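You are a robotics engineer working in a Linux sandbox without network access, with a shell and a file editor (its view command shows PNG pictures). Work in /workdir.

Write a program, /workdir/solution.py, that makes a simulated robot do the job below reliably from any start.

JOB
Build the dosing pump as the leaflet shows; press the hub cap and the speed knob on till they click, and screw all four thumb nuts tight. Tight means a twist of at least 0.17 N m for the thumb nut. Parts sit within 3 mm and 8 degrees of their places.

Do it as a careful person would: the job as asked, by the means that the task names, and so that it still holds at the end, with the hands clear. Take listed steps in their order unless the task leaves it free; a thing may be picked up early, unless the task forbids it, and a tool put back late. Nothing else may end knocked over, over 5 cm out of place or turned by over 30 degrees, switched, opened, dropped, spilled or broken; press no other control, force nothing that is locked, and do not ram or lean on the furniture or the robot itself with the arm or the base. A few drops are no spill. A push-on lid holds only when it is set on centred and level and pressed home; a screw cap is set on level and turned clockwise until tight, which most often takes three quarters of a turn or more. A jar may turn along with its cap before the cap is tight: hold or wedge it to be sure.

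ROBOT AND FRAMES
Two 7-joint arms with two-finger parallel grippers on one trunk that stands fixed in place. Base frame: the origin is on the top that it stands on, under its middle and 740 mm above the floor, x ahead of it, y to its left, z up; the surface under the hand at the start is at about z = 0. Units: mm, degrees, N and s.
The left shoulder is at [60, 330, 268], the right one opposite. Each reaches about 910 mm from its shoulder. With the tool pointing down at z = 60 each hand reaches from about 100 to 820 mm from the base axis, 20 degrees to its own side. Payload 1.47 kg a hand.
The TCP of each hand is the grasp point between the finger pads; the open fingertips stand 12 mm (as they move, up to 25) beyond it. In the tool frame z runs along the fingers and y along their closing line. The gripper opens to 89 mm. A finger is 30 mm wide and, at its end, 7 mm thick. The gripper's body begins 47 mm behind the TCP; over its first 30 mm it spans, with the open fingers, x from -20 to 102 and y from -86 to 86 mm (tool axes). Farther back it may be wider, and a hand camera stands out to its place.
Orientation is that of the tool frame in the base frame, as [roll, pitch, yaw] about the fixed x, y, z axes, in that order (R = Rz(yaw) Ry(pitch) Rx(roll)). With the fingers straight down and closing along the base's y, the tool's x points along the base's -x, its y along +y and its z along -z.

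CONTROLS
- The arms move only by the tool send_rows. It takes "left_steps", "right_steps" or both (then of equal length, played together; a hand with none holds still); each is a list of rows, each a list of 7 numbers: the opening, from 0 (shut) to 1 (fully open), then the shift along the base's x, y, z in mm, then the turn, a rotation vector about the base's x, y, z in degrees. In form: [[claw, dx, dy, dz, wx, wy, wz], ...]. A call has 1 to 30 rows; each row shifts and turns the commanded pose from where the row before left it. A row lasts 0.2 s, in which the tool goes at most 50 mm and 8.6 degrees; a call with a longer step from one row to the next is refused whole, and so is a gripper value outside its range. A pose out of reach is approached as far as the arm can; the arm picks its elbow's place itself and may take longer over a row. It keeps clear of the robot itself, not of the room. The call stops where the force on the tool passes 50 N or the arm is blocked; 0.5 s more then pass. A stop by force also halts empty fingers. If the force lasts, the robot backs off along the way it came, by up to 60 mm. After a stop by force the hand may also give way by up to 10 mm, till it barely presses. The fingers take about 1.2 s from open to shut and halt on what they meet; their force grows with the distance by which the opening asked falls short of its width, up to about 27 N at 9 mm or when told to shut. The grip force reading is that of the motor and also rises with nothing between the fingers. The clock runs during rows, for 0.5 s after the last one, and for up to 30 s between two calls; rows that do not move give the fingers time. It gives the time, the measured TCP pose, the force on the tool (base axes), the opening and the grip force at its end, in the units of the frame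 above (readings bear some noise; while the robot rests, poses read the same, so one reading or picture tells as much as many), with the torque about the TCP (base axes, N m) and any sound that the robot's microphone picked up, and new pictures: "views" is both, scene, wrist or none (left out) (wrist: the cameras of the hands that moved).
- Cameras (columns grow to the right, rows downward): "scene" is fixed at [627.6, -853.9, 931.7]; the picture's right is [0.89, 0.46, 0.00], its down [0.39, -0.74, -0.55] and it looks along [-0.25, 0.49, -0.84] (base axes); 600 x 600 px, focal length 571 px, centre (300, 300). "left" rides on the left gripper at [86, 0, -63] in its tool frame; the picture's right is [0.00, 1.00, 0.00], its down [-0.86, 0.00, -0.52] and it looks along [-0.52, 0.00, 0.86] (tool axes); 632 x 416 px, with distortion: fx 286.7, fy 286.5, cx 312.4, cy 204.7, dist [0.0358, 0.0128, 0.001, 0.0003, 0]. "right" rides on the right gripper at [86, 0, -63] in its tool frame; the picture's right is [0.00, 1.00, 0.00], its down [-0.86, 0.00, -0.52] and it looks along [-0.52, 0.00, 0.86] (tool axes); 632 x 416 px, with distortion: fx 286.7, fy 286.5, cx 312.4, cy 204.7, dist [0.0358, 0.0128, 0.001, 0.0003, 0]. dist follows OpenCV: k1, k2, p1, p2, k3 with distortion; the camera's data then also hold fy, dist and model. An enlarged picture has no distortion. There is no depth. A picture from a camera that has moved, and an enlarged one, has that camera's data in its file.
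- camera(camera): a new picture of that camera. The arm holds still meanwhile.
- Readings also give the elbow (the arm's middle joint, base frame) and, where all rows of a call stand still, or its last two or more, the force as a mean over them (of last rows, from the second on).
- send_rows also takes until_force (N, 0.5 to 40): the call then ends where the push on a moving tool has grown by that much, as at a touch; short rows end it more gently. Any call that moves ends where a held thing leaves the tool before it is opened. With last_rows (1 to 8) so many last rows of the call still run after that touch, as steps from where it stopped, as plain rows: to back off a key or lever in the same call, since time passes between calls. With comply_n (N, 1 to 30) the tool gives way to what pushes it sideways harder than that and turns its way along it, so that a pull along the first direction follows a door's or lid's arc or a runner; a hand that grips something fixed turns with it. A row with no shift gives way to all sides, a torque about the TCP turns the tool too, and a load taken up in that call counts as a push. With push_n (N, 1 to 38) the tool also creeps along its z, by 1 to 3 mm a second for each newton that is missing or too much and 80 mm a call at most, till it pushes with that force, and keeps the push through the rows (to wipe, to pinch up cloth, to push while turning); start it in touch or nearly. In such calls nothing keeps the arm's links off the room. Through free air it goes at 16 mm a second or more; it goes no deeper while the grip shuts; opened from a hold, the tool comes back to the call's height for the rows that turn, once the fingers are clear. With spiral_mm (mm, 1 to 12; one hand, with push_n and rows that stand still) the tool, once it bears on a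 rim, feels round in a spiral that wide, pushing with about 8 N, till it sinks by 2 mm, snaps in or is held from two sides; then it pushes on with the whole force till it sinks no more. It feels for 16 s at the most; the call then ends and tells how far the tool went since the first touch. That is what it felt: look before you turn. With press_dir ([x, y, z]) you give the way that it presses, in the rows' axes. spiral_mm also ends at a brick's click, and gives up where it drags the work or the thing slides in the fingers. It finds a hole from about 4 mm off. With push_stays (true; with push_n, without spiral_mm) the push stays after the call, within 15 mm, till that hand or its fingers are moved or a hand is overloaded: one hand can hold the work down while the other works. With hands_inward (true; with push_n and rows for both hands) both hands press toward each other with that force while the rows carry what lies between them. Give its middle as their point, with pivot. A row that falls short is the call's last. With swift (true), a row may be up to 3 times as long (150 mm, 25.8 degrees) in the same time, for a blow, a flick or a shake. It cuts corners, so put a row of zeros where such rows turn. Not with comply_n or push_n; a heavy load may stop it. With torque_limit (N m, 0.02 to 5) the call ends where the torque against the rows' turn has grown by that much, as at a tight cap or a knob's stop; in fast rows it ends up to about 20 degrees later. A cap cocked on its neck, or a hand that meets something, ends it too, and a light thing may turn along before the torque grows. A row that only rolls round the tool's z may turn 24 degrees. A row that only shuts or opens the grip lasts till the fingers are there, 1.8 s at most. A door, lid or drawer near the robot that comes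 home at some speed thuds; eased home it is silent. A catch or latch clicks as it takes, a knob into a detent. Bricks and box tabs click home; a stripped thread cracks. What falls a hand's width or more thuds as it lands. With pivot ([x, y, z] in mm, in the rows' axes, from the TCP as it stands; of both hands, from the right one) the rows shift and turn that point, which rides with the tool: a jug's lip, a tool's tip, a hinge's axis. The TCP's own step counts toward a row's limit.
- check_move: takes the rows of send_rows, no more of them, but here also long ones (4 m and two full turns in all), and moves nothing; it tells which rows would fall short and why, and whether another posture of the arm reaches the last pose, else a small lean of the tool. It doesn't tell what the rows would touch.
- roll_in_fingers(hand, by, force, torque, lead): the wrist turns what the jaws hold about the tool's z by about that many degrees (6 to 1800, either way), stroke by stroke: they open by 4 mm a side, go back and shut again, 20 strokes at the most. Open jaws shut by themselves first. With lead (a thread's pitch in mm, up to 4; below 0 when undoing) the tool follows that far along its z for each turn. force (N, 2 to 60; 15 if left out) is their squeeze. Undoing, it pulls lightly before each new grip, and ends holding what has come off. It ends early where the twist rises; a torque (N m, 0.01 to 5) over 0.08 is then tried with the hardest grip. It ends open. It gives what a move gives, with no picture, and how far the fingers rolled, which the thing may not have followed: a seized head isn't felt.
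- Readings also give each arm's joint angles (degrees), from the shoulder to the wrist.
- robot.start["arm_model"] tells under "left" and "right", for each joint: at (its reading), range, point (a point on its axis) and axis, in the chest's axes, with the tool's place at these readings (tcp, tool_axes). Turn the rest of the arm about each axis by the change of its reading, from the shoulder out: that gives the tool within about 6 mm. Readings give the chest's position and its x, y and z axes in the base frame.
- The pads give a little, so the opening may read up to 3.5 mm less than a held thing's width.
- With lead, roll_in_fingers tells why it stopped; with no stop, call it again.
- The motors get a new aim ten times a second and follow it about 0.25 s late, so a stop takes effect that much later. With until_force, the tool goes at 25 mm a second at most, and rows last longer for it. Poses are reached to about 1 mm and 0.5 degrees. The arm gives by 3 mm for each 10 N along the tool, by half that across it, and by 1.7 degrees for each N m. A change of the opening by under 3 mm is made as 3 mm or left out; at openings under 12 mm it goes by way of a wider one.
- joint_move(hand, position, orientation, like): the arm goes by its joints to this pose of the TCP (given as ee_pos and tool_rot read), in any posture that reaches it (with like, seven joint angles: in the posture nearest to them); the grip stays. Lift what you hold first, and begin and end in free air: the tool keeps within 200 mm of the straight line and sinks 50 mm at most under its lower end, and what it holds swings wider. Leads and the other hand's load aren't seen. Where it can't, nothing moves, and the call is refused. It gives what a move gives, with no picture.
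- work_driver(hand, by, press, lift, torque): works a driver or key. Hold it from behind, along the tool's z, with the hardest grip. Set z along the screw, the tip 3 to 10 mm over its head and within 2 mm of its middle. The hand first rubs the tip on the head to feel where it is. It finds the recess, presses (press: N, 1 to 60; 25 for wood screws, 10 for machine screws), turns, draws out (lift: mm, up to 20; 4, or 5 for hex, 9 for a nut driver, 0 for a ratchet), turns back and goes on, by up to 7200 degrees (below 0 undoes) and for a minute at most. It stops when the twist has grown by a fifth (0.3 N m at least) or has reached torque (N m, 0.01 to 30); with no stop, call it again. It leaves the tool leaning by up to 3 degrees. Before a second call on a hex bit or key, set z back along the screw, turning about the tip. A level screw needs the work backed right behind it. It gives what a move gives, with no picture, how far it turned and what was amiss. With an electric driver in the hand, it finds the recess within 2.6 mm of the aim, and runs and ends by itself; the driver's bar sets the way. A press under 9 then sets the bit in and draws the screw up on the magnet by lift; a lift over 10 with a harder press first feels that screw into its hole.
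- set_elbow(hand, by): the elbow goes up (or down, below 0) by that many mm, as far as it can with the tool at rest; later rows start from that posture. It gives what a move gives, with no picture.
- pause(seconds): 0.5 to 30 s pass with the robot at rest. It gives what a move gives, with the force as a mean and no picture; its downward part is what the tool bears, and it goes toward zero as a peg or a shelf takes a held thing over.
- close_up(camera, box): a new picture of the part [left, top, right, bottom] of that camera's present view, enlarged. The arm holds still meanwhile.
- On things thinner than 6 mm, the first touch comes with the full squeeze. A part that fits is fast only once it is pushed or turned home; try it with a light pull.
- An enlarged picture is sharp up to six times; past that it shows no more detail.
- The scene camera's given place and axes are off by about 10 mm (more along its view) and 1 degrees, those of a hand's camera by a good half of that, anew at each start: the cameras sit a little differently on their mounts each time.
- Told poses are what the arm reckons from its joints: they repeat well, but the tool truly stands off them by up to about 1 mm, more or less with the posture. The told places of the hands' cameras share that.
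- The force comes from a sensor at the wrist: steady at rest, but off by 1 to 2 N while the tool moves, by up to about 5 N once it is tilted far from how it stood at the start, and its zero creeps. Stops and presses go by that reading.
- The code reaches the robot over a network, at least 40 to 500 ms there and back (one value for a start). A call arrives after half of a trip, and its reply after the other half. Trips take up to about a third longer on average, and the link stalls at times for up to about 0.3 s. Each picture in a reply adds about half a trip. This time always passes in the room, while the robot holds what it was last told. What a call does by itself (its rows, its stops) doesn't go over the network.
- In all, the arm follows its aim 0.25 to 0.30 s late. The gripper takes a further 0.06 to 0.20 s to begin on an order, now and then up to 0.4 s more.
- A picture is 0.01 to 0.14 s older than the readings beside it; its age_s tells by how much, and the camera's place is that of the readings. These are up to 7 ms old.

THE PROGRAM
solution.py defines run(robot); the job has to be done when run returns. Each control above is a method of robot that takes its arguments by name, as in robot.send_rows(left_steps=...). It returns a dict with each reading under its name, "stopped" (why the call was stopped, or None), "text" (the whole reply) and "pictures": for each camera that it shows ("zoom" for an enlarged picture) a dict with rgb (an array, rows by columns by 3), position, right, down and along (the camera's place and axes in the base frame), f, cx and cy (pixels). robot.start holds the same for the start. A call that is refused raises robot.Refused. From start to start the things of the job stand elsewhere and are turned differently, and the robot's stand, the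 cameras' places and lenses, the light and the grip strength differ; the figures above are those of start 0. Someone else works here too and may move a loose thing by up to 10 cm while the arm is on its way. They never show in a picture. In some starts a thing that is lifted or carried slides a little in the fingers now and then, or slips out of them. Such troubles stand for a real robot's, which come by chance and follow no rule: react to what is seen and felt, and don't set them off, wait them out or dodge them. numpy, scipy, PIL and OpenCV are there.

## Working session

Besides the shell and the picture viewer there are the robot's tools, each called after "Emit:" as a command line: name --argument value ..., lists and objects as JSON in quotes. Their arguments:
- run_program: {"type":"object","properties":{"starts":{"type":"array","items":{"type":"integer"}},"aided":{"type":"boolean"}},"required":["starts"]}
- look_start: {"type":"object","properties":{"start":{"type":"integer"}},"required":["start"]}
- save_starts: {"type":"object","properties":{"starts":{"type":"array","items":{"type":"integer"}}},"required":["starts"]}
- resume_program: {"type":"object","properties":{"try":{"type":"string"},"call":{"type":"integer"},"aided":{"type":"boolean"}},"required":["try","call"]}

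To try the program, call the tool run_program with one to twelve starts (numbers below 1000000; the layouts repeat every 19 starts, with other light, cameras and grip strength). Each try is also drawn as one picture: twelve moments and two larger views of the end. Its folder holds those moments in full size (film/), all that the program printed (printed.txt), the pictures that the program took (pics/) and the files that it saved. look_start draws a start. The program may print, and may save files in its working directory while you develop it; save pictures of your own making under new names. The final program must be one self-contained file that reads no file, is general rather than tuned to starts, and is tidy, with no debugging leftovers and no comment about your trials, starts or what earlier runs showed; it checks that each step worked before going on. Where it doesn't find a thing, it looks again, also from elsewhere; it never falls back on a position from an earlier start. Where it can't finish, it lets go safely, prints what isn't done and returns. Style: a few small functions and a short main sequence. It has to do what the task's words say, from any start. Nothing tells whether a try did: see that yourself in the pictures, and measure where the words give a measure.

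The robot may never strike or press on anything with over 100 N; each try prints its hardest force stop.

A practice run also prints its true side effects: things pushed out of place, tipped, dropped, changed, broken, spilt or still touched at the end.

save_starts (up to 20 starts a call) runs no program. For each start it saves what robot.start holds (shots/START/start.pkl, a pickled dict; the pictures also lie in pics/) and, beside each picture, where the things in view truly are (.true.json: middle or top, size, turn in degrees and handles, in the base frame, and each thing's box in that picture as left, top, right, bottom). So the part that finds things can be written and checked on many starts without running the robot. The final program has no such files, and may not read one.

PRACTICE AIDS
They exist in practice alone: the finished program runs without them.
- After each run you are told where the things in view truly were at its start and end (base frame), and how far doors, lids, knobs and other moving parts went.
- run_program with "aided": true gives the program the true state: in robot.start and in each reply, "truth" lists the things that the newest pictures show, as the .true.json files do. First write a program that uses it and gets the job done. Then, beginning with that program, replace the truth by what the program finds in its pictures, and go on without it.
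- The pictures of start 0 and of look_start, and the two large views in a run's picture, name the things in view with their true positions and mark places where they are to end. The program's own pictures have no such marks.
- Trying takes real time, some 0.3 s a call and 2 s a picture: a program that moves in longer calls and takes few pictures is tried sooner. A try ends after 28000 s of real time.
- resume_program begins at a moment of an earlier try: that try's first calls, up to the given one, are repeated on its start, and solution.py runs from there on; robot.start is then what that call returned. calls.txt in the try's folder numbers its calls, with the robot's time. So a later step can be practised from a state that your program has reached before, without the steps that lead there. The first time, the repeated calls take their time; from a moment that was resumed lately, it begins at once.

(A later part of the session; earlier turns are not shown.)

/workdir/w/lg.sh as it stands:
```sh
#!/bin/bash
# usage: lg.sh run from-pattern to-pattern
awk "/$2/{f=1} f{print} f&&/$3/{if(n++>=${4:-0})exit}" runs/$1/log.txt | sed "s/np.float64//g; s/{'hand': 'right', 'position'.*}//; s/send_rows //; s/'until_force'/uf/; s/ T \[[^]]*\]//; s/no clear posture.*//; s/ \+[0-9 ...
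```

```bash
cd /workdir && W=200 w/lg.sh 025_start48 "righting roller" "Stopped" | grep -v "NUT\|check:" | head -30; W=200 w/lg.sh 025_start49 "=== STEP 18" "Stopped" | grep -v "NUT" | head -70
```

```text
[ 269   444s] righting roller (138.7,-263.1,8.6 y127.8 l90.0) ('pick', '(158.5,-247.7,30.0 roll179 tilt-22.0 wr241)', 'w', (18.0), 'tipping', 90, 'cost', (6.9))
[ 272   463s]   travel -> (175.8,-234.5,85.8 roll179 tilt-22.3 wr264) [ 42. -33.  -3. 170.  -2.  65.   3.]
[ 273   463s]   fit#82 ROLLER (139.0,-263.2,8.6 y127.6 l90.0) d=[ 0.36 -0.13  0.  ] t=[-0.   -0.   -0.16] share=0.87 len=172
[ 275   467s]   n=6 {uf: 6} [ 158.5 -247.7   30.3] w 24.1 F [-0.5 -0.3  0.2] 
[ 275   467s]   feel left 0.5 off goal [-0.42  0.14  0.31] [-0.27  0.05  0.08]
Trying again, since the roller was not gripped.
[ 281   480s]   joint_move n=0  [352.9 -87.8 340.4] w 5.9 F [0.  0.1 0.1] J [ 50. -19.  -8. 117.  -3.  82.   3.] 
[ 283   484s]   travel -> (175.9,-232.6,115.8 roll180 tilt-20.0 wr254) [ 47. -41.  -8. 169.  -5.  72.   4.]
[ 284   484s]   fit#85 ROLLER (128.3,-231.5,8.6 y29.3 l90.0) d=[-13.41  16.67  -1.  ] t=[87.85 23.   23.  ] share=0.20 len=104
[ 284   484s]   fit#86 ROLLER (115.3,-222.3,7.5 y51.4 l74.3) d=[-10.78  11.47  -1.09] t=[-26.46 -26.15  24.79] share=0.25 len=118
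[ 284   484s] examine roller [ 146.59 -256.93   -0.41] -> None
[ 286   492s]   travel -> (228.0,-243.5,225.0 roll169 tilt-19.9 wr288) [ 36. -41. -12. 150.  -2.  90.  19.]
[ 289   496s]   travel -> (174.1,-180.0,224.4 roll191 tilt-20.0 wr288) [ 60. -40.  -1. 150.  -5.  90. -11.]
[ 292   502s]   travel -> (165.3,-32.4,134.6 roll180 tilt-0.3 wr317) [ 64. -22.   6. 155.   3.  47.  -3.]
[ 293   502s]   fit#89 ROLLER (154.2,-8.2,20.6 y42.9 l90.0) d=[-4.36 16.54 -1.  ] t=[85.38 33.58 33.58] share=0.26 len=147
[ 293   502s]   fit#90 ROLLER (154.1,-8.5,20.9 y45.1 l89.6) d=[ 0.08 -0.01 -1.61] t=[ -5.83 -13.96  -7.72] share=0.31 len=146
[ 293   502s] examine roller [165.4  -32.1   11.59] -> None
[ 295   509s]   travel -> (121.3,-65.9,134.3 roll180 tilt0.3 wr270) [ 69. -34.   8. 164.   6.  50.  -4.]
[ 296   509s]   fit#93 ROLLER (94.3,-36.5,20.6 y40.9 l90.0) d=[-20.4   21.79  -1.  ] t=[85.82 31.96 31.96] share=0.27 len=146
[ 296   509s]   fit#94 ROLLER (86.2,-45.7,20.6 y46.2 l87.5) d=[-7.54 -8.62 -1.58] t=[ -7.26 -15.5   -7.35] share=0.50 len=146
[ 296   509s] examine roller [121.2  -65.9   11.59] -> None
[ 298   516s]   travel -> (156.1,-101.6,134.5 roll181 tilt0.4 wr246) [ 64. -40.   3. 167.   3.  53.  -3.]
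[ 299   516s]   fit#97 ROLLER (155.5,-95.0,20.6 y129.9 l90.0) d=[ 6.92 12.4  -1.  ] t=[45.56 97.44 97.44] share=0.10 len=152
[ 299   516s]   fit#98 ROLLER (146.0,-107.7,19.8 y138.8 l75.6) d=[-11.45 -11.38   0.05] t=[-33.07 -34.37  75.86] share=0.13 len=160
[ 299   516s] examine roller [ 156.3  -101.     11.59] -> None
[ 301   525s]   travel -> (81.4,-71.7,115.9 roll119 tilt-20.0 wr294) [ 58. -27.  14. 161.  29.  57.  47.]
[ 302   525s]   fit#102 ROLLER (22.9,-69.2,8.6 y151.3 l90.0) d=[-14.23  14.6   -1.  ] t=[ 28.44 111.21 111.21] share=0.14 len=155
[ 302   525s]   fit#103 ROLLER (29.6,-50.6,20.6 y-0.3 l90.0) d=[-12.36  14.41  -1.  ] t=[90.   -0.25 -0.25] share=0.16 len=108
[ 302   525s]   fit#104 ROLLER (40.0,-49.8,24.9 y3.6 l104.1) d=[11.84  1.21 -0.91] t=[  20.15   49.33 -152.36] share=0.28 len=145
[ 302   525s] examine roller [ 41.9  -75.    -0.41] -> None
[ 737   889s] === STEP 18 speed knob
[ 737   889s] direct speed knob (682.8,-403.8,27.0 y-38.4 l78.3) None
[ 738   889s] righting speed knob (682.8,-403.8,27.0 y-38.4 l78.3) ('pick', '(669.3,-419.1,45.5 roll62 tilt-12.0 wr584)', 'w', (27.9), 'tipping', 78, 'cost', (2.7))
[ 741   896s]   travel -> (661.7,-428.1,104.4 roll63 tilt-12.0 wr580) [-28.  32.  18.  98.   1.  46. 118.]
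[ 742   896s]   fit#312 KNOB (677.7,-409.9,27.0 y-38.4 l78.3) d=[-5.07 -6.13  0.  ] t=[ 0. -0.  0.] share=0.06 len=207
Trying again, since the speed knob is not where it was.
[ 746   904s]   joint_move n=0  [ 432.7 -401.   340.2] w 34.0 F [0.8 0.5 0.3] J [-22. -20.  10. 118.   3.  81.  -3.] head pan, tilt: [-26.5, 59.8]
[ 748   908s]   travel -> (677.9,-410.4,125.4 roll180 tilt-0.3 wr625) [-16.  36.  11.  84.  -7.  61.   4.]
[ 749   908s]   fit#313 KNOB (656.6,-425.3,14.7 y149.6 l90.0) d=[-15.79  -7.14   5.  ] t=[ 29.92 110.16 110.16] share=0.14 len=147
[ 749   908s]   fit#314 KNOB (666.4,-425.7,26.7 y-130.7 l90.0) d=[-17.38  -9.47   5.  ] t=[ 44.96 -97.99 -97.99] share=0.18 len=154
[ 749   908s]   fit#315 KNOB (677.8,-411.6,25.5 y-45.4 l73.1) d=[12.59  1.73  0.37] t=[-7.1   8.51 68.89] share=0.29 len=158
[ 749   908s] examine speed knob [ 676.95 -410.4     0.7 ] -> None
[ 751   913s]   travel -> (612.0,-359.8,226.3 roll139 tilt20.0 wr471) [ -6.   6.   6. 116. -18.  44.  50.]
[ 754   916s]   travel -> (600.9,-441.2,226.5 roll221 tilt20.3 wr470) [-23.   5.   8. 116.  17.  43. -49.]
[ 757   920s]   travel -> (506.0,-577.3,138.6 roll180 tilt-0.3 wr512) [-29.  14.   0. 115.   0.  52.  -0.]
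[ 758   920s]   fit#316 KNOB (521.6,-587.6,26.7 y-131.4 l90.0) d=[ 8.82 -4.68  5.  ] t=[ 44.42 -98.49 -98.49] share=0.19 len=165
[ 758   920s]   fit#317 KNOB (507.0,-593.0,29.9 y135.8 l99.6) d=[-1.97 -4.63 -0.08] t=[-28.83  35.19 -87.8 ] share=0.41 len=158
[ 758   920s] examine speed knob [ 506.  -577.    12.7] -> None
[ 760   924s]   travel -> (649.0,-415.5,138.3 roll180 tilt-0.3 wr597) [-15.  29.   8.  92.  -5.  59.   3.]
[ 761   924s]   fit#318 KNOB (662.6,-405.9,26.7 y-17.8 l90.0) d=[11.86  0.56  5.  ] t=[ 89.21 -13.96 -13.96] share=0.24 len=158
[ 761   924s]   fit#319 KNOB (653.4,-423.5,30.1 y136.1 l102.8) d=[-0.84 -2.35 -0.35] t=[ 22.47 -25.57 150.99] share=0.33 len=114
[ 761   924s] examine speed knob [ 648.  -415.    12.7] -> None
[ 763   929s]   travel -> (723.7,-507.4,131.9 roll180 tilt20.0 wr584) [-19.  35.   4.  92.  -5.  34.   3.]
[ 764   929s]   fit#320 KNOB (757.9,-521.9,26.7 y138.6 l90.0) d=[1.89 3.87 5.  ] t=[ 38.99 103.19 103.19] share=0.29 len=114
[ 764   929s]   fit#321 KNOB (758.0,-521.8,26.9 y138.9 l89.3) d=[ 0.09  0.1  -1.11] t=[  6.74 -15.54  85.37] share=0.39 len=140
[ 764   929s] examine speed knob [ 762.  -519.    12.7] -> None
[ 766   934s]   travel -> (622.0,-679.8,138.3 roll180 tilt0.2 wr661) [-32.  43.  -1.  69.   1.  67.  -1.]
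[ 767   934s]   fit#322 KNOB (623.2,-677.3,26.7 y49.3 l90.0) d=[ 8.04 -4.15  5.  ] t=[83.91 38.48 38.48] share=0.18 len=158
[ 767   934s]   fit#323 KNOB (637.0,-688.8,25.7 y-132.1 l67.3) d=[ 0.72 -0.12  0.96] t=[-17.01  42.4  -84.4 ] share=0.42 len=158
[ 767   934s] examine speed knob [ 622.  -679.    12.7] -> None
[ 769   939s]   travel -> (512.1,-555.2,137.6 roll180 tilt-0.1 wr506) [-27.  13.   1. 117.  -0.  51.   0.]
[ 770   939s]   fit#324 KNOB (495.9,-553.8,22.8 y139.0 l90.0) d=[-10.22   7.97   5.  ] t=[ 38.67 103.45 103.45] share=0.14 len=141
[ 770   939s]   fit#325 KNOB (492.2,-552.0,14.7 y138.9 l90.0) d=[-13.91   9.79   5.  ] t=[ 38.73 103.41 103.41] share=0.14 len=142
[ 770   939s]   fit#326 KNOB (485.7,-568.4,26.7 y139.4 l90.0) d=[-20.4   -6.58   5.  ] t=[ 38.39 103.69 103.69] share=0.13 len=144
[ 770   939s]   fit#327 KNOB (509.4,-560.4,20.7 y-131.9 l63.9) d=[ 1.55 -8.08  0.33] t=[-17.46  45.98 -83.05] share=0.46 len=158
[ 770   939s] examine speed knob [ 512.  -555.    12.7] -> ('speed knob', array([ 503.33, -555.11,   24.67]), '(509.4,-560.4,20.7 y-131.9 l63.9)')
[ 770   939s] direct speed knob (509.4,-560.4,20.7 y-131.9 l63.9) None
[ 771   939s] righting speed knob (509.4,-560.4,20.7 y-131.9 l63.9) ('pick', '(492.4,-545.5,40.2 roll156 tilt38.0 wr308)', 'w', (28.0), 'tipping', -64, 'cost', (2.5))
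[ 774   949s]   travel -> (464.6,-520.9,87.2 roll153 tilt37.8 wr275) [ -32.    4.    2.  143. -120.    8.  130.]
[ 775   949s]   fit#328 KNOB (512.2,-561.0,20.7 y-131.7 l63.9) d=[ 2.79 -0.55  0.  ] t=[-0.    0.    0.17] share=0.09 len=165
Trying again, since the speed knob is not where it was.
[ 779   956s]   joint_move n=0  [ 403.5 -492.2  340. ] w 34.0 F [0.6 0.3 0.5] J [-35. -20.   8. 118.   3.  81.  -2.] head pan, tilt: [-26.5, 59.8]
[ 781   959s]   travel -> (503.6,-555.3,133.9 roll180 tilt-0.5 wr500) [-34.  12.   7. 118.  -2.  50.   1.]
[ 782   959s]   fit#329 KNOB (491.6,-552.4,14.7 y138.9 l90.0) d=[-5.83  9.46  5.  ] t=[ 38.74 103.4  103.4 ] share=0.14 len=141
[ 782   959s]   fit#330 KNOB (493.2,-559.2,26.7 y139.0 l90.0) d=[-4.25  2.69  5.  ] t=[ 38.7  103.43 103.43] share=0.14 len=141
[ 782   959s]   fit#331 KNOB (509.9,-562.2,24.8 y-131.8 l64.8) d=[ 4.73 -4.37 -0.01] t=[ 10.2  -15.61  84.53] share=0.46 len=158
[ 782   959s] examine speed knob [ 503.33 -555.11    8.83] -> ('speed knob', array([ 503.81, -556.79,   28.66]), '(509.9,-562.2,24.8 y-131.8 l64.8)')
[ 782   959s] direct speed knob (509.9,-562.2,24.8 y-131.8 l64.8) None
[ 783   959s] righting speed knob (509.9,-562.2,24.8 y-131.8 l64.8) ('pick', '(491.9,-546.4,42.5 roll157 tilt38.0 wr308)', 'w', (28.0), 'tipping', -65, 'cost', (2.5))
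[ 786   968s]   travel -> (464.6,-521.6,90.2 roll154 tilt37.8 wr275) [ -38.    3.    8.  143. -119.    8.  128.]
[ 787   968s]   fit#332 KNOB (509.0,-564.9,24.8 y-131.6 l64.8) d=[-0.97 -2.73  0.  ] t=[ 0.   -0.    0.21] share=0.09 len=165
Trying again, since the speed knob is not where it was.
[ 791   975s]   joint_move n=0  [ 403.4 -493.1  339.8] w 34.0 F [1.1 0.1 0.6] J [-36. -20.   8. 118.   3.  81.  -3.] head pan, tilt: [-26.5, 59.8]
[ 793   978s]   travel -> (606.0,-550.5,286.3 roll180 tilt24.9 wr463) [-32.   4.  11. 112.  -2.  40.   1.]
[ 796   980s]   travel -> (645.7,-381.5,286.2 roll180 tilt24.9 wr462) [-23.   4.  18. 112.  -3.  40.   2.]
[ 799   983s]   travel -> (415.8,-458.9,336.2 roll180 tilt24.8 wr253) [-30. -40.   8. 142.   8.  53.  -6.]
[ 802   986s]   travel -> (395.8,-270.3,341.0 roll180 tilt19.8 wr239) [-12. -46.  15. 141.  16.  64. -14.]
[ 805   988s]   travel -> (286.9,-103.5,310.8 roll180 tilt19.8 wr219) [ 10. -54.  24. 147.  27.  66. -24.]
[ 809   992s]   set_elbow n=0 {'hand': 'right', 'by': 100} [176.4 -10.3 291.1] w 34.0 F [1.3 0.6 0. ] J [ 55. -45.  12. 150.  12.  55. -10.] OOR: row 1 | head pan, tilt: [-26.5, 59.8]
[ 809   992s]   travel -> (176.4,-10.3,291.1 roll180 tilt20.0 wr238) [ 55. -45.  12. 150.  12.  55. -10.]
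[ 812   994s]   travel -> (72.3,-151.2,302.6 roll151 tilt10.5 wr129) [ 62. -76.  13. 154.  13.  91.   2.]
[ 816  1001s]   set_elbow n=0 {'hand': 'right', 'by': 100} [ 304.8 -408.7  119.6] w 34.0 F [1.  0.5 0.8] J [  8. -19. -31. 152.  -2.  64.  24.] OOR: row 1 | head pan, tilt: [-26.5, 59.8]
[ 816  1001s]   travel -> (304.8,-408.7,119.6 roll162 tilt-20.3 wr354) [  8. -19. -31. 152.  -2.  64.  24.]
[ 817  1001s]   fit#333 KNOB (273.4,-380.6,0.7 y0.1 l0.0) d=[-2.59  0.43  0.  ] t=[0.   0.   0.13] share=0.60 len=182
[ 817  1001s] examine speed knob [ 276.  -381.     0.7] -> ('speed knob', array([ 273.41, -380.57,    9.7 ]), '(273.4,-380.6,0.7 y0.1 l0.0)')
[ 817  1001s] direct speed knob (273.4,-380.6,0.7 y0.1 l0.0) None
[ 818  1001s] righting speed knob (273.4,-380.6,0.7 y0.1 l0.0) ('pick', '(270.2,-386.1,30.9 roll105 tilt-22.0 wr217)', 'w', (28.0), 'tipping', 0, 'cost', (2.5))
[ 822  1020s]   set_elbow n=0 {'hand': 'right', 'by': 100} [ 259.  -405.7   86.8] w 34.0 F [1.1 0.7 0.8] J [-23. -41. -21. 177.  11.  46.  74.] OOR: row 1 | head pan, tilt: [-26.5, 59.8]
[ 822  1020s]   travel -> (259.0,-405.7,86.8 roll110 tilt-21.8 wr224) [-23. -41. -21. 177.  11.  46.  74.]
[ 823  1020s]   fit#334 KNOB (273.0,-380.4,0.7 y0.0 l0.0) d=[-0.42  0.15  0.  ] t=[ 0.    0.   -0.11] share=0.69 len=170
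```

```bash
cd /workdir && grep -c "head pan" runs/025_start*/log.txt; grep -B8 -A12 "was not gripped" runs/025_start47/log.txt | grep -v NUT | sed 's/np.float64//g' | cut -c1-200; grep -B7 -A3 "was not gripped" runs/025_start49/log.txt | sed 's/np.float64//g' | cut -c1-200; ls runs/025_start48/film; sed -n 270,280p runs/025_start48/calls.txt | cut -c1-250
```

```text
runs/025_start39/log.txt:0
runs/025_start43/log.txt:0
runs/025_start47/log.txt:0
runs/025_start48/log.txt:0
runs/025_start49/log.txt:93
runs/025_start53/log.txt:0
runs/025_start54/log.txt:0
runs/025_start56/log.txt:0
[ 267   371s  430r]   check: (row 17: joint 2, 4 at its end (1 is at the shoulder); short by 67.0 mm and 7.0 degrees; another posture of the arm reaches the last pose)
[ 268   371s  430r]   check: (row 21: joint 2, 4 at its end (1 is at the shoulder); short by 57.0 mm and 3.0 degrees; another posture of the arm reaches the last pose)
[ 268   371s  430r] direct roller (84.6,-195.3,0.5 y0.0 l0.0) None
[ 270   371s  431r] direct roller (311.8,-44.2,0.5 y0.2 l0.0) ('pick', '(311.8,-44.2,31.6 roll177 tilt-0.0 wr381)', 'turn', 0)
[ 273   385s  435r]   travel -> (311.9,-43.6,91.1 roll176 tilt-0.1 wr382) [ 38.  -3.  10. 146.   0.  38.   3.]
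[ 274   385s  435r]   fit#85 ROLLER (311.8,-44.6,0.5 y-134.9 l0.0) d=[ 0.05 -0.38  0.  ] t=[ 0.    0.   -0.02] share=0.78 len=174
[ 276   388s  437r]   send_rows n=7 {'until_force': 6} [312.1 -44.5  30.6] w 23.7 F [-0.2  0.1  0.3] T [-0.03 -0.02 -0.02] 
[ 276   388s  437r]   feel left 1.0 off goal [ 0.26  0.09 -1.  ] [-0.35 -0.07 -0.04]
Trying again, since the roller was not gripped.
[ 282   399s  442r]   joint_move n=0 {'hand': 'right', 'position': [311.7069186282462, -45.318375874603646, 340.0], 'orientation': [180.0, 1.2722218725854067e-14, 48.51785439580177], 'like': [48.51785
[ 284   402s  443r]   travel -> (311.0,-43.8,123.8 roll180 tilt-0.1 wr381) [ 36.  -8.  13. 144.   2.  44.  -2.]
[ 285   402s  450r]   fit#88 ROLLER (282.3,-73.0,9.5 y129.8 l90.0) d=[-21.78 -22.4   -1.  ] t=[45.59 97.42 97.42] share=0.14 len=128
[ 285   402s  453r]   fit#89 ROLLER (279.4,-82.1,18.4 y135.3 l121.7) d=[-4.55 -9.42  1.33] t=[-15.11  17.29  98.  ] share=0.26 len=91
[ 285   402s  453r] examine roller [311.79 -44.21   0.49] -> None
[ 288   412s  457r]   set_elbow n=0 {'hand': 'right', 'by': 100} [234.1 -69.8 225.9] w 5.9 F [0.  0.1 0.8] T [-0.03  0.04 -0.02] J [ 57. -44.   7. 159. -12.  52.  50.] OOR: row 1
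[ 288   412s  457r]   travel -> (234.1,-69.8,225.9 roll127 tilt19.9 wr241) [ 57. -44.   7. 159. -12.  52.  50.]
[ 292   418s  461r]   set_elbow n=0 {'hand': 'right', 'by': 100} [ 294.8 -124.4  225.6] w 5.9 F [-0.1  0.3  1. ] T [-0.1   0.   -0.02] J [ 51. -46. -17. 160.   1.  50. -42.] OOR: row 1
[ 292   418s  461r]   travel -> (294.8,-124.4,225.6 roll232 tilt20.1 wr238) [ 51. -46. -17. 160.   1.  50. -42.]
[ 295   421s  464r]   travel -> (278.3,15.2,123.6 roll180 tilt-0.2 wr409) [ 53.  -2.   5. 138.   0.  44.  -0.]
[ 817  1001s 1051r] direct speed knob (273.4,-380.6,0.7 y0.1 l0.0) None
[ 818  1001s 1069r] righting speed knob (273.4,-380.6,0.7 y0.1 l0.0) ('pick', '(270.2,-386.1,30.9 roll105 tilt-22.0 wr217)', 'w', (28.0), 'tipping', 0, 'cost', (2.5))
[ 822  1020s 1071r]   set_elbow n=0 {'hand': 'right', 'by': 100} [ 259.  -405.7   86.8] w 34.0 F [1.1 0.7 0.8] T [-0.16  0.19  0.03] J [-23. -41. -21. 177.  11.  46.  74.] OOR: row 1 | head pan, tilt:
[ 822  1020s 1071r]   travel -> (259.0,-405.7,86.8 roll110 tilt-21.8 wr224) [-23. -41. -21. 177.  11.  46.  74.]
[ 823  1020s 1072r]   fit#334 KNOB (273.0,-380.4,0.7 y0.0 l0.0) d=[-0.42  0.15  0.  ] t=[ 0.    0.   -0.11] share=0.69 len=170
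[ 825  1023s 1074r]   send_rows n=6 {'until_force': 6} [ 270.3 -385.9   31.1] w 34.0 F [1.3 0.5 0.7] T [-0.13  0.2   0.05] head pan, tilt: [-26.5, 59.8]
[ 825  1023s 1074r]   feel left 0.6 off goal [0.52 0.06 0.22] [-0.    0.   -0.09]
Trying again, since the speed knob was not gripped.
[ 831  1035s 1079r]   joint_move n=0 {'hand': 'right', 'position': [408.80697984562397, -480.7769571618106, 340.0], 'orientation': [180.0, 1.2722218725854067e-14, -23.37712595572811], 'like': [-23.377
[ 833  1038s 1081r]   travel -> (274.8,-380.3,186.3 roll180 tilt0.2 wr220) [-25. -54.  11. 164.  10.  69.  -9.]
[ 834  1038s 1082r]   fit#335 KNOB (284.3,-370.2,14.7 y132.0 l90.0) d=[17.62 16.37  5.  ] t=[44.01 98.86 98.86] share=0.19 len=88
00_0s.png
01_39s.png
02_66s.png
03_110s.png
04_158s.png
05_201s.png
06_287s.png
07_357s.png
08_496s.png
09_695s.png
10_772s.png
11_890s.png
270 458.9 s send_rows
271 459.5 s check_move
272 462.8 s send_rows
273 463.4 s close_up
274 465.0 s send_rows
275 467.3 s send_rows
276 469.1 s send_rows
277 470.5 s send_rows
278 472.3 s send_rows
279 474.6 s send_rows
280 477.8 s send_rows
```

View /workdir/runs/025_start48/film.png

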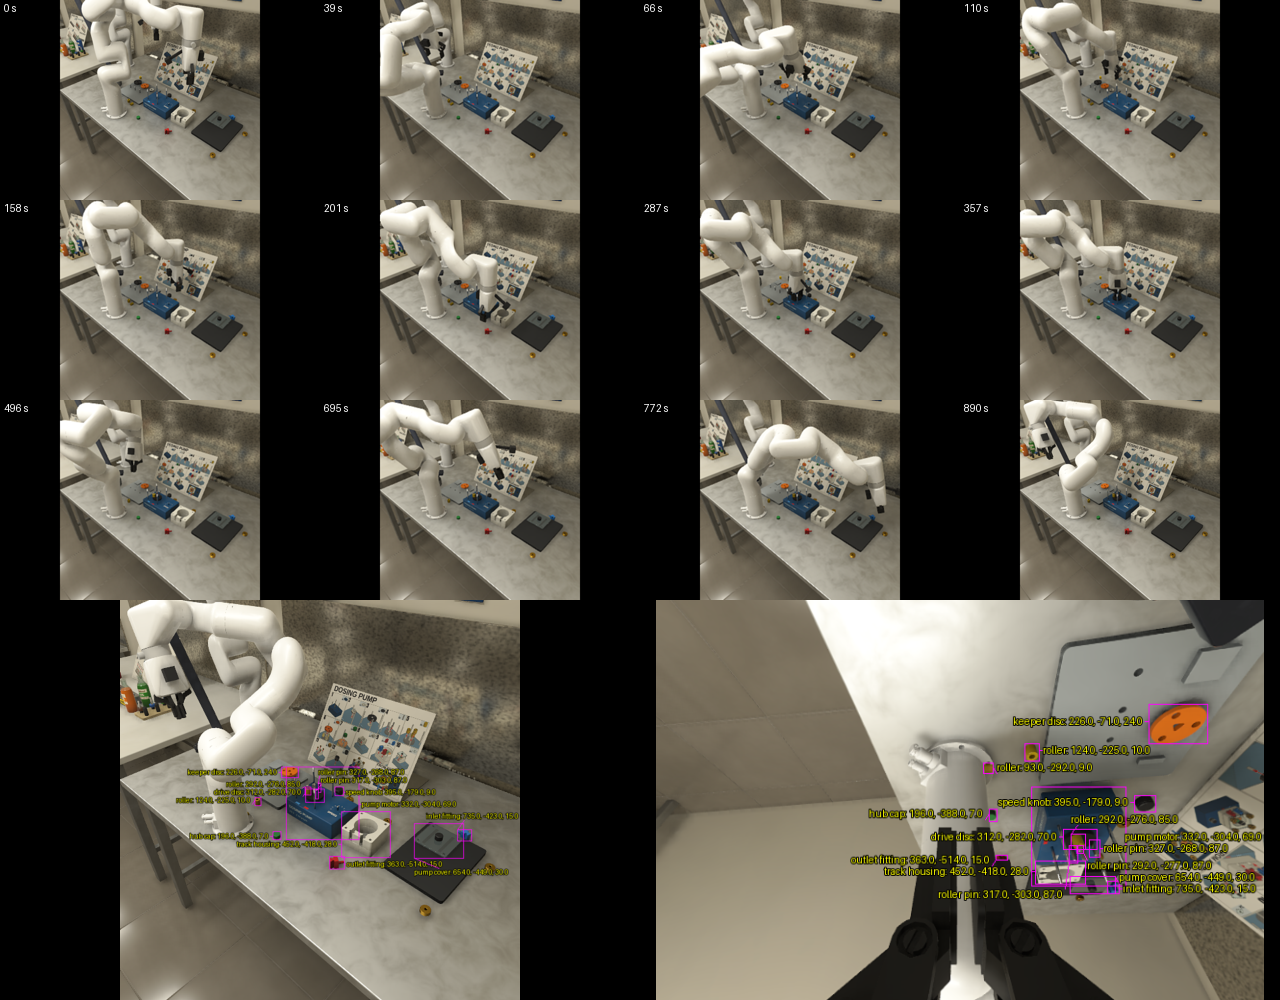

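```bash
cd /workdir && W=200 w/lg.sh 025_start53 "=== STEP 4" "Stopped" | grep -v "check:" | head -60
```

```text
[ 192   262s] === STEP 4 roller pin
[ 194   262s] direct roller pin (194.1,-138.8,5.0 y-0.1 l0.0) ('pick', '(191.6,-143.1,49.9 roll185 tilt-0.0 wr229)', 'turn', 315)
[ 197   267s]   travel -> (190.7,-143.5,109.7 roll185 tilt-0.1 wr228) [ 56. -42.  -2. 173.  -1.  50.  -4.]
[ 198   267s]   fit#79 PIN (193.9,-138.8,5.0 y-120.1 l0.0) d=[-0.18 -0.03  0.  ] t=[ 0.    0.   -0.02] share=0.78 len=66
[ 200   270s]   n=7 {uf: 6} [ 191.4 -143.2   49.4] w 13.5 F [ 0.   0.2 -0.5] 
[ 200   270s]   feel left 0.5 off goal [ 0.01 -0.03 -0.47] [ 0.01  0.22 -0.35]
[ 202   273s] taken w 8.1 hold [ 4.8  0.  44.8] nominal [ 5.    0.   44.87]
[ 205   277s]   set_elbow n=0 {'hand': 'right', 'by': 100} [ 338.1 -281.3  192.7] w 8.1 F [ 0.1  0.3 -0.2] J [ 24. -37. -13. 155.  -9.  62. -47.] OOR: row 1
[ 205   277s]   travel -> (338.1,-281.3,192.7 roll235 tilt0.0 wr283) [ 24. -37. -13. 155.  -9.  62. -47.]
[ 206   277s]   fit#80 LANDMARKS (343.8,-256.8,1.2 y-70.3 l0.0) d=[0.2  0.04 0.12] t=[0.   0.   0.11] share=0.75 len=380
[ 207   277s]   fit#81 DRIVE (344.3,-256.4,67.5 y-70.2 l0.2) d=[0.11 0.05 0.09] t=[-0.   -0.    0.08] share=0.71 len=320
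[ 208   277s]   fit#82 PIN (340.3,-276.8,148.0 y-115.4 l0.6) d=[0.37 0.04 0.06] t=[ 0.14  0.47 -0.  ] share=0.83 len=48
[ 208   277s] hold [ 4.97  0.16 44.74] axis [  0.08   0.49 -57.3 ] w 8.1
[ 208   277s] aim (338.0,-281.6,115.2 roll235 tilt0.2 wr280)
[ 210   281s]   n=9 {uf: 8} [ 338.5 -281.4  119.2] w 8.1 F [-1.8 -0.8  4.7] 
[ 211   282s]   feel left 2.1 off goal [0.3  0.08 3.53] [ 0.13 -0.09  0.19]
[ 212   292s]   n=3 {'push_n': 10, 'spiral_mm': 3} [ 335.5 -277.   113. ] w 8.1 F [0.8 2.5 0.4] the right tool went since the first touch: [-3.6, 4.7, -1.4] | stopped in row 3 (right hand): it sank an
[ 213   293s]   n=1 {uf: 4} [ 335.5 -276.9  112.6] w 8.1 F [1.6 1.5 0.9] 
[ 213   293s]   feel left 0.4 off goal [-2.5   4.68 -2.57] [-0.44 -0.85  0.59]
[ 216   296s]   fit#83 PIN (340.5,-277.2,70.6 y-115.2 l0.2) d=[ 0.03 -0.07  0.22] t=[ 0.02 -0.05  0.  ] share=0.11 len=65
[ 218   297s]   travel -> (340.3,-277.7,165.7 roll210 tilt0.0 wr284) [ 18. -34.  -8. 158.  -6.  56. -26.]
[ 219   297s]   fit#84 PIN (340.5,-277.1,70.1 y-115.3 l0.0) d=[ 0.    0.13 -0.22] t=[-0.14 -0.06 -0.01] share=0.15 len=69
[ 221   299s]   travel -> (339.7,-277.4,166.0 roll240 tilt-0.2 wr285) [ 25. -34. -14. 158.  -9.  57. -52.]
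[ 222   299s]   fit#85 PIN (340.5,-277.1,70.2 y-115.2 l0.2) d=[ 0.03  0.03 -0.12] t=[-0.    0.05 -0.  ] share=0.10 len=64
Trying again, since the roller pin is not in its place.
[ 226   305s]   joint_move n=0  [ 433.9 -260.1  340.6] w 13.5 F [0.5 0.5 0.1] J [ -1. -19.   9. 118.   3.  81.  -3.] 
[ 228   307s]   travel -> (338.1,-272.3,211.9 roll180 tilt-0.1 wr285) [  2. -38.   9. 152.   6.  65.  -6.]
[ 229   307s]   fit#86 PIN (316.6,-267.0,117.2 y20.0 l90.0) d=[-15.85 -11.27 -14.  ] t=[89.   15.72 15.72] share=0.28 len=101
[ 229   307s]   fit#87 PIN (340.8,-269.9,76.4 y-0.0 l0.0) d=[2.2  2.71 0.  ] t=[ 0.  0. -0.] share=0.34 len=81
[ 229   307s]   fit#88 PIN (316.6,-294.6,5.0 y0.0 l0.0) d=[-21.96 -21.96   0.  ] t=[0. 0. 0.] share=0.00 len=0
[ 229   307s]   fit#89 PIN (347.7,-278.2,77.4 y1.3 l17.6) d=[ 3.38 -4.18  0.44] t=[-35.22 -11.46  -2.31] share=0.45 len=89
[ 229   307s] examine roller pin [ 338.56 -272.64   76.39] -> ('roller pin', array([ 344.14, -274.12,   94.58]), '(347.7,-278.2,77.4 y1.3 l17.6)')
[ 229   307s] direct roller pin (347.7,-278.2,77.4 y1.3 l17.6) None
[ 230   307s] righting roller pin (347.7,-278.2,77.4 y1.3 l17.6) ('pick', '(344.1,-276.1,111.5 roll259 tilt-0.0 wr289)', 'w', (14.5), 'tipping', 13, 'cost', (1.9))
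[ 233   340s]   travel -> (343.8,-276.6,171.0 roll259 tilt-0.1 wr290) [ 19. -33.  -8. 156.  -5.  57. -75.]
[ 234   340s]   fit#90 PIN (344.6,-275.1,77.4 y1.2 l17.6) d=[-3.05  3.18  0.  ] t=[-0.   -0.   -0.03] share=0.51 len=55
[ 236   342s]   n=6 {uf: 6} [ 340.8 -273.3  111.1] w 20.7 F [ 0.2  0.4 -0.2] 
[ 236   342s]   feel left 0.6 off goal [ 2.8   8.28 -4.07] [-0.1   0.1   0.03]
Trying again, since the roller pin was not gripped.
[ 243   353s]   joint_move n=0  [ 432.4 -255.3  339.7] w 14.4 F [-0.3  0.1 -0.7] J [  1. -20.   9. 118.   3.  81.  -3.] 
[ 245   355s]   travel -> (343.8,-274.0,213.3 roll180 tilt-0.2 wr290) [  1. -36.   9. 151.   6.  65.  -5.]
[ 246   355s]   fit#91 PIN (317.0,-267.8,117.2 y19.7 l90.0) d=[-21.1  -10.65 -14.  ] t=[89.03 15.48 15.48] share=0.40 len=101
[ 246   355s]   fit#92 PIN (346.8,-270.9,76.4 y0.0 l0.0) d=[2.71 3.23 0.  ] t=[0.   0.   0.02] share=0.35 len=81
[ 246   355s]   fit#93 PIN (322.2,-296.1,5.0 y0.0 l0.0) d=[-21.96 -21.96   0.  ] t=[0. 0. 0.] share=0.00 len=0
[ 246   355s]   fit#94 PIN (346.8,-270.9,76.3 y0.0 l0.0) d=[2.66 3.23 0.  ] t=[0.   0.   0.01] share=0.35 len=81
[ 246   355s]   fit#95 PIN (317.7,-266.4,119.0 y22.3 l87.6) d=[ 1.22  1.67 -3.09] t=[-16.84 -19.96  -2.03] share=0.41 len=106
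[ 246   355s] examine roller pin [ 344.14 -274.12   76.38] -> None
[ 249   363s]   set_elbow n=0 {'hand': 'right', 'by': 100} [ 290.4 -212.2  302.4] w 14.4 F [-0.3  0.1 -0.4] J [ 30. -47.  10. 145. -12.  81.  88.] OOR: row 1
[ 249   363s]   travel -> (290.4,-212.2,302.4 roll81 tilt20.0 wr254) [ 30. -47.  10. 145. -12.  81.  88.]
[ 253   371s]   set_elbow n=0 {'hand': 'right', 'by': 100} [ 318.2 -351.   301.8] w 14.4 F [0.2 0.2 0. ] J [ 14. -52. -25. 145.  -0.  79. -74.] 
[ 253   371s]   travel -> (318.2,-351.0,301.8 roll278 tilt20.0 wr254) [ 14. -52. -25. 145.  -0.  79. -74.]
[ 257   376s]   set_elbow n=0 {'hand': 'right', 'by': 100} [122.8 -68.7 141.4] w 14.4 F [ 0.2  0.6 -0.1] J [ 55. -37.  22. 162.  17.  54. -13.] OOR: row 1
[ 257   376s]   travel -> (122.8,-68.7,141.4 roll180 tilt-0.0 wr269) [ 55. -37.  22. 162.  17.  54. -13.]
[ 258   376s]   fit#96 PIN (126.1,-56.2,5.0 y-0.0 l0.0) d=[ 3.7  12.29  0.  ] t=[ 0.    0.   -0.02] share=0.32 len=79
[ 258   376s]   fit#97 PIN (126.9,-52.7,13.0 y-0.1 l0.0) d=[ 4.45 15.86  0.  ] t=[ 0.    0.   -0.05] share=0.28 len=79
[ 258   376s]   fit#98 PIN (123.8,-71.3,6.2 y-1.5 l24.4) d=[-1.24 -7.69 -0.1 ] t=[-46.12   3.68  -0.05] share=0.51 len=49
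[ 258   376s] examine roller pin [122.41 -68.52   5.  ] -> ('roller pin', array([124.88, -63.92,  22.64]), '(123.8,-71.3,6.2 y-1.5 l24.4)')
[ 258   376s] direct roller pin (123.8,-71.3,6.2 y-1.5 l24.4) None
[ 259   376s] righting roller pin (123.8,-71.3,6.2 y-1.5 l24.4) ('pick', '(125.4,-60.5,44.7 roll186 tilt12.0 wr215)', 'w', (7.9), 'tipping', 24, 'cost', (2.1))
[ 262   386s]   travel -> (124.0,-72.0,104.2 roll187 tilt11.9 wr205) [ 63. -42.  19. 176.  25.  34. -22.]
```

```bash
cd /workdir && W=200 w/lg.sh 025_start54 "CHECK_NONE|travel" "Looking again" | grep -v "travel" | head -30;  W=200 w/lg.sh 025_start54 "=== STEP 13" "Stopped" | grep -v "check:" | head -50
```

```text
[  20    22s]   set_elbow n=0 {'hand': 'right', 'by': 100} [176.7  -8.8 291. ] w 88.8 F [ 0.  -0.1  0. ] J [ 51. -45.  15. 149.  16.  56. -13.] OOR: row 1
[  24    24s] leaflet (515.1,-143.0,0.0 y-34.0 l0.0)
[  24    24s] large MOTOR (296.5,-384.8,0.0 y47.2 l0.0)
[  30    37s]   set_elbow n=0 {'hand': 'right', 'by': 100} [ 273.6 -263.7  230.2] w 88.8 F [ 0.2  1.8 -0.5] J [ 50. -40.   4. 156. -31.  88. 128.] OOR: row 1
[  34    42s]   set_elbow n=0 {'hand': 'right', 'by': 100} [ 372.4 -372.8  259.8] w 88.8 F [-0.3 -0.7  0.9] J [ 37. -18. -39. 124.  -9.  91.  10.] OOR: row 1
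[  38    46s]   set_elbow n=0 {'hand': 'right', 'by': 100} [ 279.3 -410.3  260.2] w 88.8 F [ 0.2  0.4 -0.4] J [-10. -58. -22. 155.   0.  76. -75.] 
[  42    49s]   fit#1 LANDMARKS (285.0,-382.2,-1.5 y47.4 l0.7) d=[-10.56   1.73  -1.55] t=[0.5  0.55 0.21] share=0.37 len=434
[  42    49s]   fit#2 LANDMARKS (286.9,-385.5,-4.0 y47.2 l0.3) d=[-9.5  -0.08 -4.09] t=[-0.34  0.05  0.01] share=0.45 len=442
[  42    49s]   fit#3 LANDMARKS (288.1,-385.9,-1.9 y48.3 l0.3) d=[-8.76 -0.2  -1.98] t=[-0.28  0.03  1.15] share=0.35 len=454
[  42    49s]   fit#4 LANDMARKS (290.8,-384.0,-0.0 y46.9 l1.1) d=[-4.31  2.11 -0.53] t=[-0.78  0.71 -0.26] share=0.43 len=427
[  42    49s]   fit#5 LANDMARKS (292.0,-382.6,-4.3 y47.1 l0.6) d=[-5.13  1.44 -4.05] t=[ 0.41 -0.37 -0.08] share=0.45 len=445
[  42    49s]   fit#6 LANDMARKS (288.9,-378.3,-3.1 y46.9 l0.4) d=[-0.53  3.76 -2.17] t=[ 0.06 -0.39 -0.3 ] share=0.38 len=435
[  42    49s]   fit#7 LANDMARKS (289.4,-383.0,-1.8 y47.2 l0.3) d=[ 0.19 -0.26 -0.97] t=[-0.24 -0.2   0.06] share=0.45 len=442
[  42    49s]   fit#8 LANDMARKS (285.6,-380.6,-2.5 y46.9 l0.5) d=[-2.98  2.35 -1.86] t=[-0.47  0.11 -0.27] share=0.50 len=454
[  42    49s]   fit#9 LANDMARKS (289.2,-381.9,-0.6 y47.0 l0.3) d=[0.52 0.82 0.11] t=[-0.27  0.05 -0.11] share=0.41 len=426
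[  42    49s]   fit#10 LANDMARKS (288.5,-382.2,-2.7 y46.9 l0.3) d=[-0.18 -0.56 -1.86] t=[ 0.27  0.01 -0.29] share=0.45 len=443
[  42    49s] calibrated [-2.77  2.08 -6.04] [ 0.01  0.01 -0.37] motor (288.9,-381.0,1.9 y47.4 l0.0) centre [ 309.19 -358.89   70.89]
[  42    49s] large HOUSING (434.7,-474.5,1.9 y44.2 l0.0)
[  45    60s]   fit#11 HOUSING (435.3,-473.3,1.9 y44.1 l0.0) d=[0.63 1.12 0.  ] t=[ 0.    0.   44.11] share=0.33 len=923
[  45    60s] examine track housing [ 434.68 -474.46    1.89] -> None
[  45    60s] large HOUSING (434.7,-474.5,1.9 y44.2 l0.0)
[  48    68s]   fit#12 HOUSING (432.7,-475.6,1.9 y-135.8 l0.0) d=[-2.   -1.17 -0.  ] t=[  -0.     -0.   -135.81] share=0.34 len=914
[  48    68s] examine track housing [ 434.68 -474.46    1.89] -> None
[  48    68s] large HOUSING (435.5,-476.7,13.9 y44.0 l0.0)
[  51    76s]   fit#13 HOUSING (435.2,-473.2,1.9 y-136.0 l0.0) d=[-0.34  3.46  0.  ] t=[  -0.     -0.   -135.97] share=0.33 len=917
[  51    76s] examine track housing [ 435.49 -476.71   13.89] -> None
[  69    93s]   set_elbow n=0 {'hand': 'right', 'by': 100} [191.4 -12.8 290.8] w 88.8 F [ 0.2 -0.3  0.4] J [ 48. -43.  12. 148.  20.  58. -35.] OOR: row 1
[  73    95s] large HOUSING (434.6,-474.1,1.9 y44.1 l0.0)
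[  76   104s]   fit#14 HOUSING (432.4,-475.3,1.9 y-135.8 l0.0) d=[-2.25 -1.16  0.  ] t=[  -0.     -0.   -135.78] share=0.34 len=915
[  76   104s] examine track housing [ 434.61 -474.11    1.89] -> None
[ 619   839s] === STEP 13 cover
[ 621   839s] direct cover (684.7,-467.6,19.5 y40.1 l0.0) ('pick', '(684.7,-467.6,51.5 roll187 tilt-0.0 wr640)', 'turn', 90)
[ 624   844s]   travel -> (684.4,-467.4,110.7 roll188 tilt-0.5 wr642) [-21.  41.  12.  79.  -9.  62.  -3.]
[ 625   844s]   fit#525 COVER (684.2,-467.9,19.5 y130.1 l0.0) d=[-0.48 -0.27  0.  ] t=[0.   0.   0.08] share=0.63 len=748
[ 627   847s]   n=6 {uf: 6} [ 684.4 -468.1   50.7] w 28.1 F [ 0.  -0.6 -0.2] 
[ 627   847s]   feel left 0.9 off goal [ 0.22 -0.22 -0.85] [ 0.11  0.09 -0.15]
[ 629   850s] taken w 21.8 hold [ 0.05  0.   32.31] nominal [ 0.   -0.   32.06]
[ 631   852s]   n=11 {} [ 565.9 -442.2  214. ] w 0.0 F [ 0.1 -0.5 -0.1] heard: thud | stopped in row 5 (right hand): the held thing left the tool; the commanded pose is now the measured one
Trying again, since the arm stopped in row 5 (right hand): the held thing left the tool; the commanded pose is now the measured one.
[ 636   858s]   joint_move n=0  [ 431.  -412.6  339.7] w 5.9 F [ 0.2 -0.5 -0.5] J [-24. -20.   9. 118.   3.  81.  -3.] 
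[ 638   862s]   travel -> (566.0,-442.0,178.6 roll180 tilt0.1 wr518) [-22.  12.  10. 111.  -3.  57.   2.]
[ 639   862s]   fit#526 COVER (543.7,-433.5,-0.5 y41.0 l0.0) d=[-22.28   8.72   0.  ] t=[ 0.    0.   40.98] share=0.17 len=804
[ 639   862s] examine cover [ 566.   -442.2    -0.51] -> None
[ 641   865s]   travel -> (504.9,-386.6,225.8 roll135 tilt20.0 wr369) [-18. -14.  15. 137. -13.  42.  48.]
[ 644   868s]   travel -> (487.3,-466.6,225.4 roll224 tilt19.9 wr369) [ -9. -14. -12. 137.  14.  42. -48.]
[ 645   868s] large COVER (600.9,-445.2,19.5 y37.4 l0.0)
[ 647   872s]   travel -> (600.8,-445.3,198.7 roll180 tilt-0.1 wr553) [ -6.  17.  -7. 100.   2.  63.  -2.]
[ 648   872s]   fit#527 COVER (599.3,-443.8,-0.5 y36.8 l0.0) d=[-1.59  1.47  0.  ] t=[ 0.    0.   36.77] share=0.40 len=815
[ 648   872s]   fit#528 COVER (601.0,-444.3,19.5 y36.8 l0.0) d=[ 0.1   0.95 -0.  ] t=[ 0.    0.   36.83] share=0.40 len=813
[ 648   872s]   fit#529 COVER (600.4,-444.2,11.5 y36.8 l0.0) d=[-0.47  1.09  0.  ] t=[ 0.    0.   36.77] share=0.43 len=814
[ 648   872s] examine cover [ 600.91 -445.25   19.49] -> None
[ 648   872s] large COVER (601.4,-446.7,-0.5 y37.1 l0.0)
[ 650   876s]   travel -> (601.4,-446.6,178.7 roll180 tilt-0.2 wr555) [ -6.  19.  -7. 101.   2.  60.  -1.]
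[ 651   876s]   fit#530 COVER (599.1,-443.9,-0.5 y36.6 l0.0) d=[-2.37  2.87 -0.  ] t=[ 0.    0.   36.57] share=0.37 len=814
[ 651   876s]   fit#531 COVER (600.9,-444.5,19.5 y36.7 l0.0) d=[-0.56  2.24 -0.  ] t=[ 0.   0.  36.7] share=0.38 len=811
[ 651   876s]   fit#532 COVER (600.3,-444.4,11.5 y36.5 l0.0) d=[-1.11  2.33  0.  ] t=[ 0.    0.   36.52] share=0.43 len=812
[ 651   876s] examine cover [ 601.44 -446.73   -0.51] -> None
[ 651   876s] large COVER (602.3,-447.0,11.5 y37.3 l0.0)
[ 653   880s]   travel -> (602.1,-447.0,190.5 roll180 tilt-0.1 wr555) [ -6.  18.  -7. 100.   2.  62.  -1.]
[ 654   880s]   fit#533 COVER (599.0,-443.3,-0.5 y36.8 l0.0) d=[-3.22  3.64  0.  ] t=[ 0.    0.   36.76] share=0.38 len=816
[ 654   880s]   fit#534 COVER (600.9,-444.1,19.5 y36.8 l0.0) d=[-1.4   2.91 -0.  ] t=[ 0.    0.   36.76] share=0.40 len=813
[ 654   880s]   fit#535 COVER (600.3,-443.9,11.5 y36.7 l0.0) d=[-2.    3.08  0.  ] t=[ 0.    0.   36.66] share=0.44 len=814
[ 654   880s] examine cover [ 602.27 -446.99   11.49] -> None
[ 656   884s]   travel -> (602.6,-564.3,286.5 roll201 tilt24.9 wr471) [-15.   5. -11. 110.  13.  42. -26.]
[ 659   886s]   travel -> (648.0,-394.7,286.2 roll201 tilt24.9 wr472) [ -6.   5.  -2. 110.  12.  42. -26.]
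[ 662   889s]   travel -> (412.9,-472.6,335.8 roll205 tilt25.3 wr260) [-19. -38.  -6. 141.   5.  53. -22.]
[ 665   891s]   travel -> (400.6,-284.8,341.1 roll205 tilt20.0 wr248) [ -2. -42.   4. 140.  11.  64. -27.]
[ 668   894s]   travel -> (299.2,-111.7,310.6 roll205 tilt19.9 wr228) [ 18. -48.  14. 147.  22.  65. -38.]
[ 671   896s]   travel -> (191.6,-12.7,291.6 roll205 tilt20.0 wr248) [ 34. -46.  23. 147.  31.  63. -44.]
[ 674   899s]   travel -> (90.6,-155.9,302.6 roll179 tilt10.3 wr123) [ 39. -80.  16. 153.  22.  97. -32.]
[ 675   899s] large COVER (601.2,-446.3,19.5 y37.7 l0.0)
[ 677   906s]   travel -> (602.1,-445.4,198.4 roll180 tilt0.0 wr554) [-18.  18.   7. 100.  -2.  63.   2.]
[ 678   906s]   fit#536 COVER (599.1,-443.6,-0.5 y36.6 l0.0) d=[-2.02  2.68  0.  ] t=[ 0.    0.   36.62] share=0.39 len=815
[ 678   906s]   fit#537 COVER (600.9,-444.1,19.5 y36.8 l0.0) d=[-0.26  2.19 -0.  ] t=[ 0.    0.   36.76] share=0.39 len=813
[ 678   906s]   fit#538 COVER (600.3,-444.0,11.5 y36.8 l0.0) d=[-0.88  2.32  0.  ] t=[ 0.   0.  36.8] share=0.42 len=814
[ 678   906s] examine cover [ 601.16 -446.31   19.49] -> None
[ 678   906s] large COVER (604.1,-446.5,-0.5 y38.7 l0.0)
[ 680   912s]   travel -> (604.0,-446.9,178.0 roll180 tilt-0.1 wr557) [-18.  19.   7. 101.  -2.  60.   2.]
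[ 681   912s]   fit#539 COVER (599.1,-443.5,-0.5 y36.3 l0.0) d=[-4.97  3.04 -0.  ] t=[ 0.    0.   36.33] share=0.36 len=813
[ 681   912s]   fit#540 COVER (601.0,-444.0,19.5 y36.6 l0.0) d=[-3.05  2.49 -0.  ] t=[ 0.    0.   36.59] share=0.36 len=810
```

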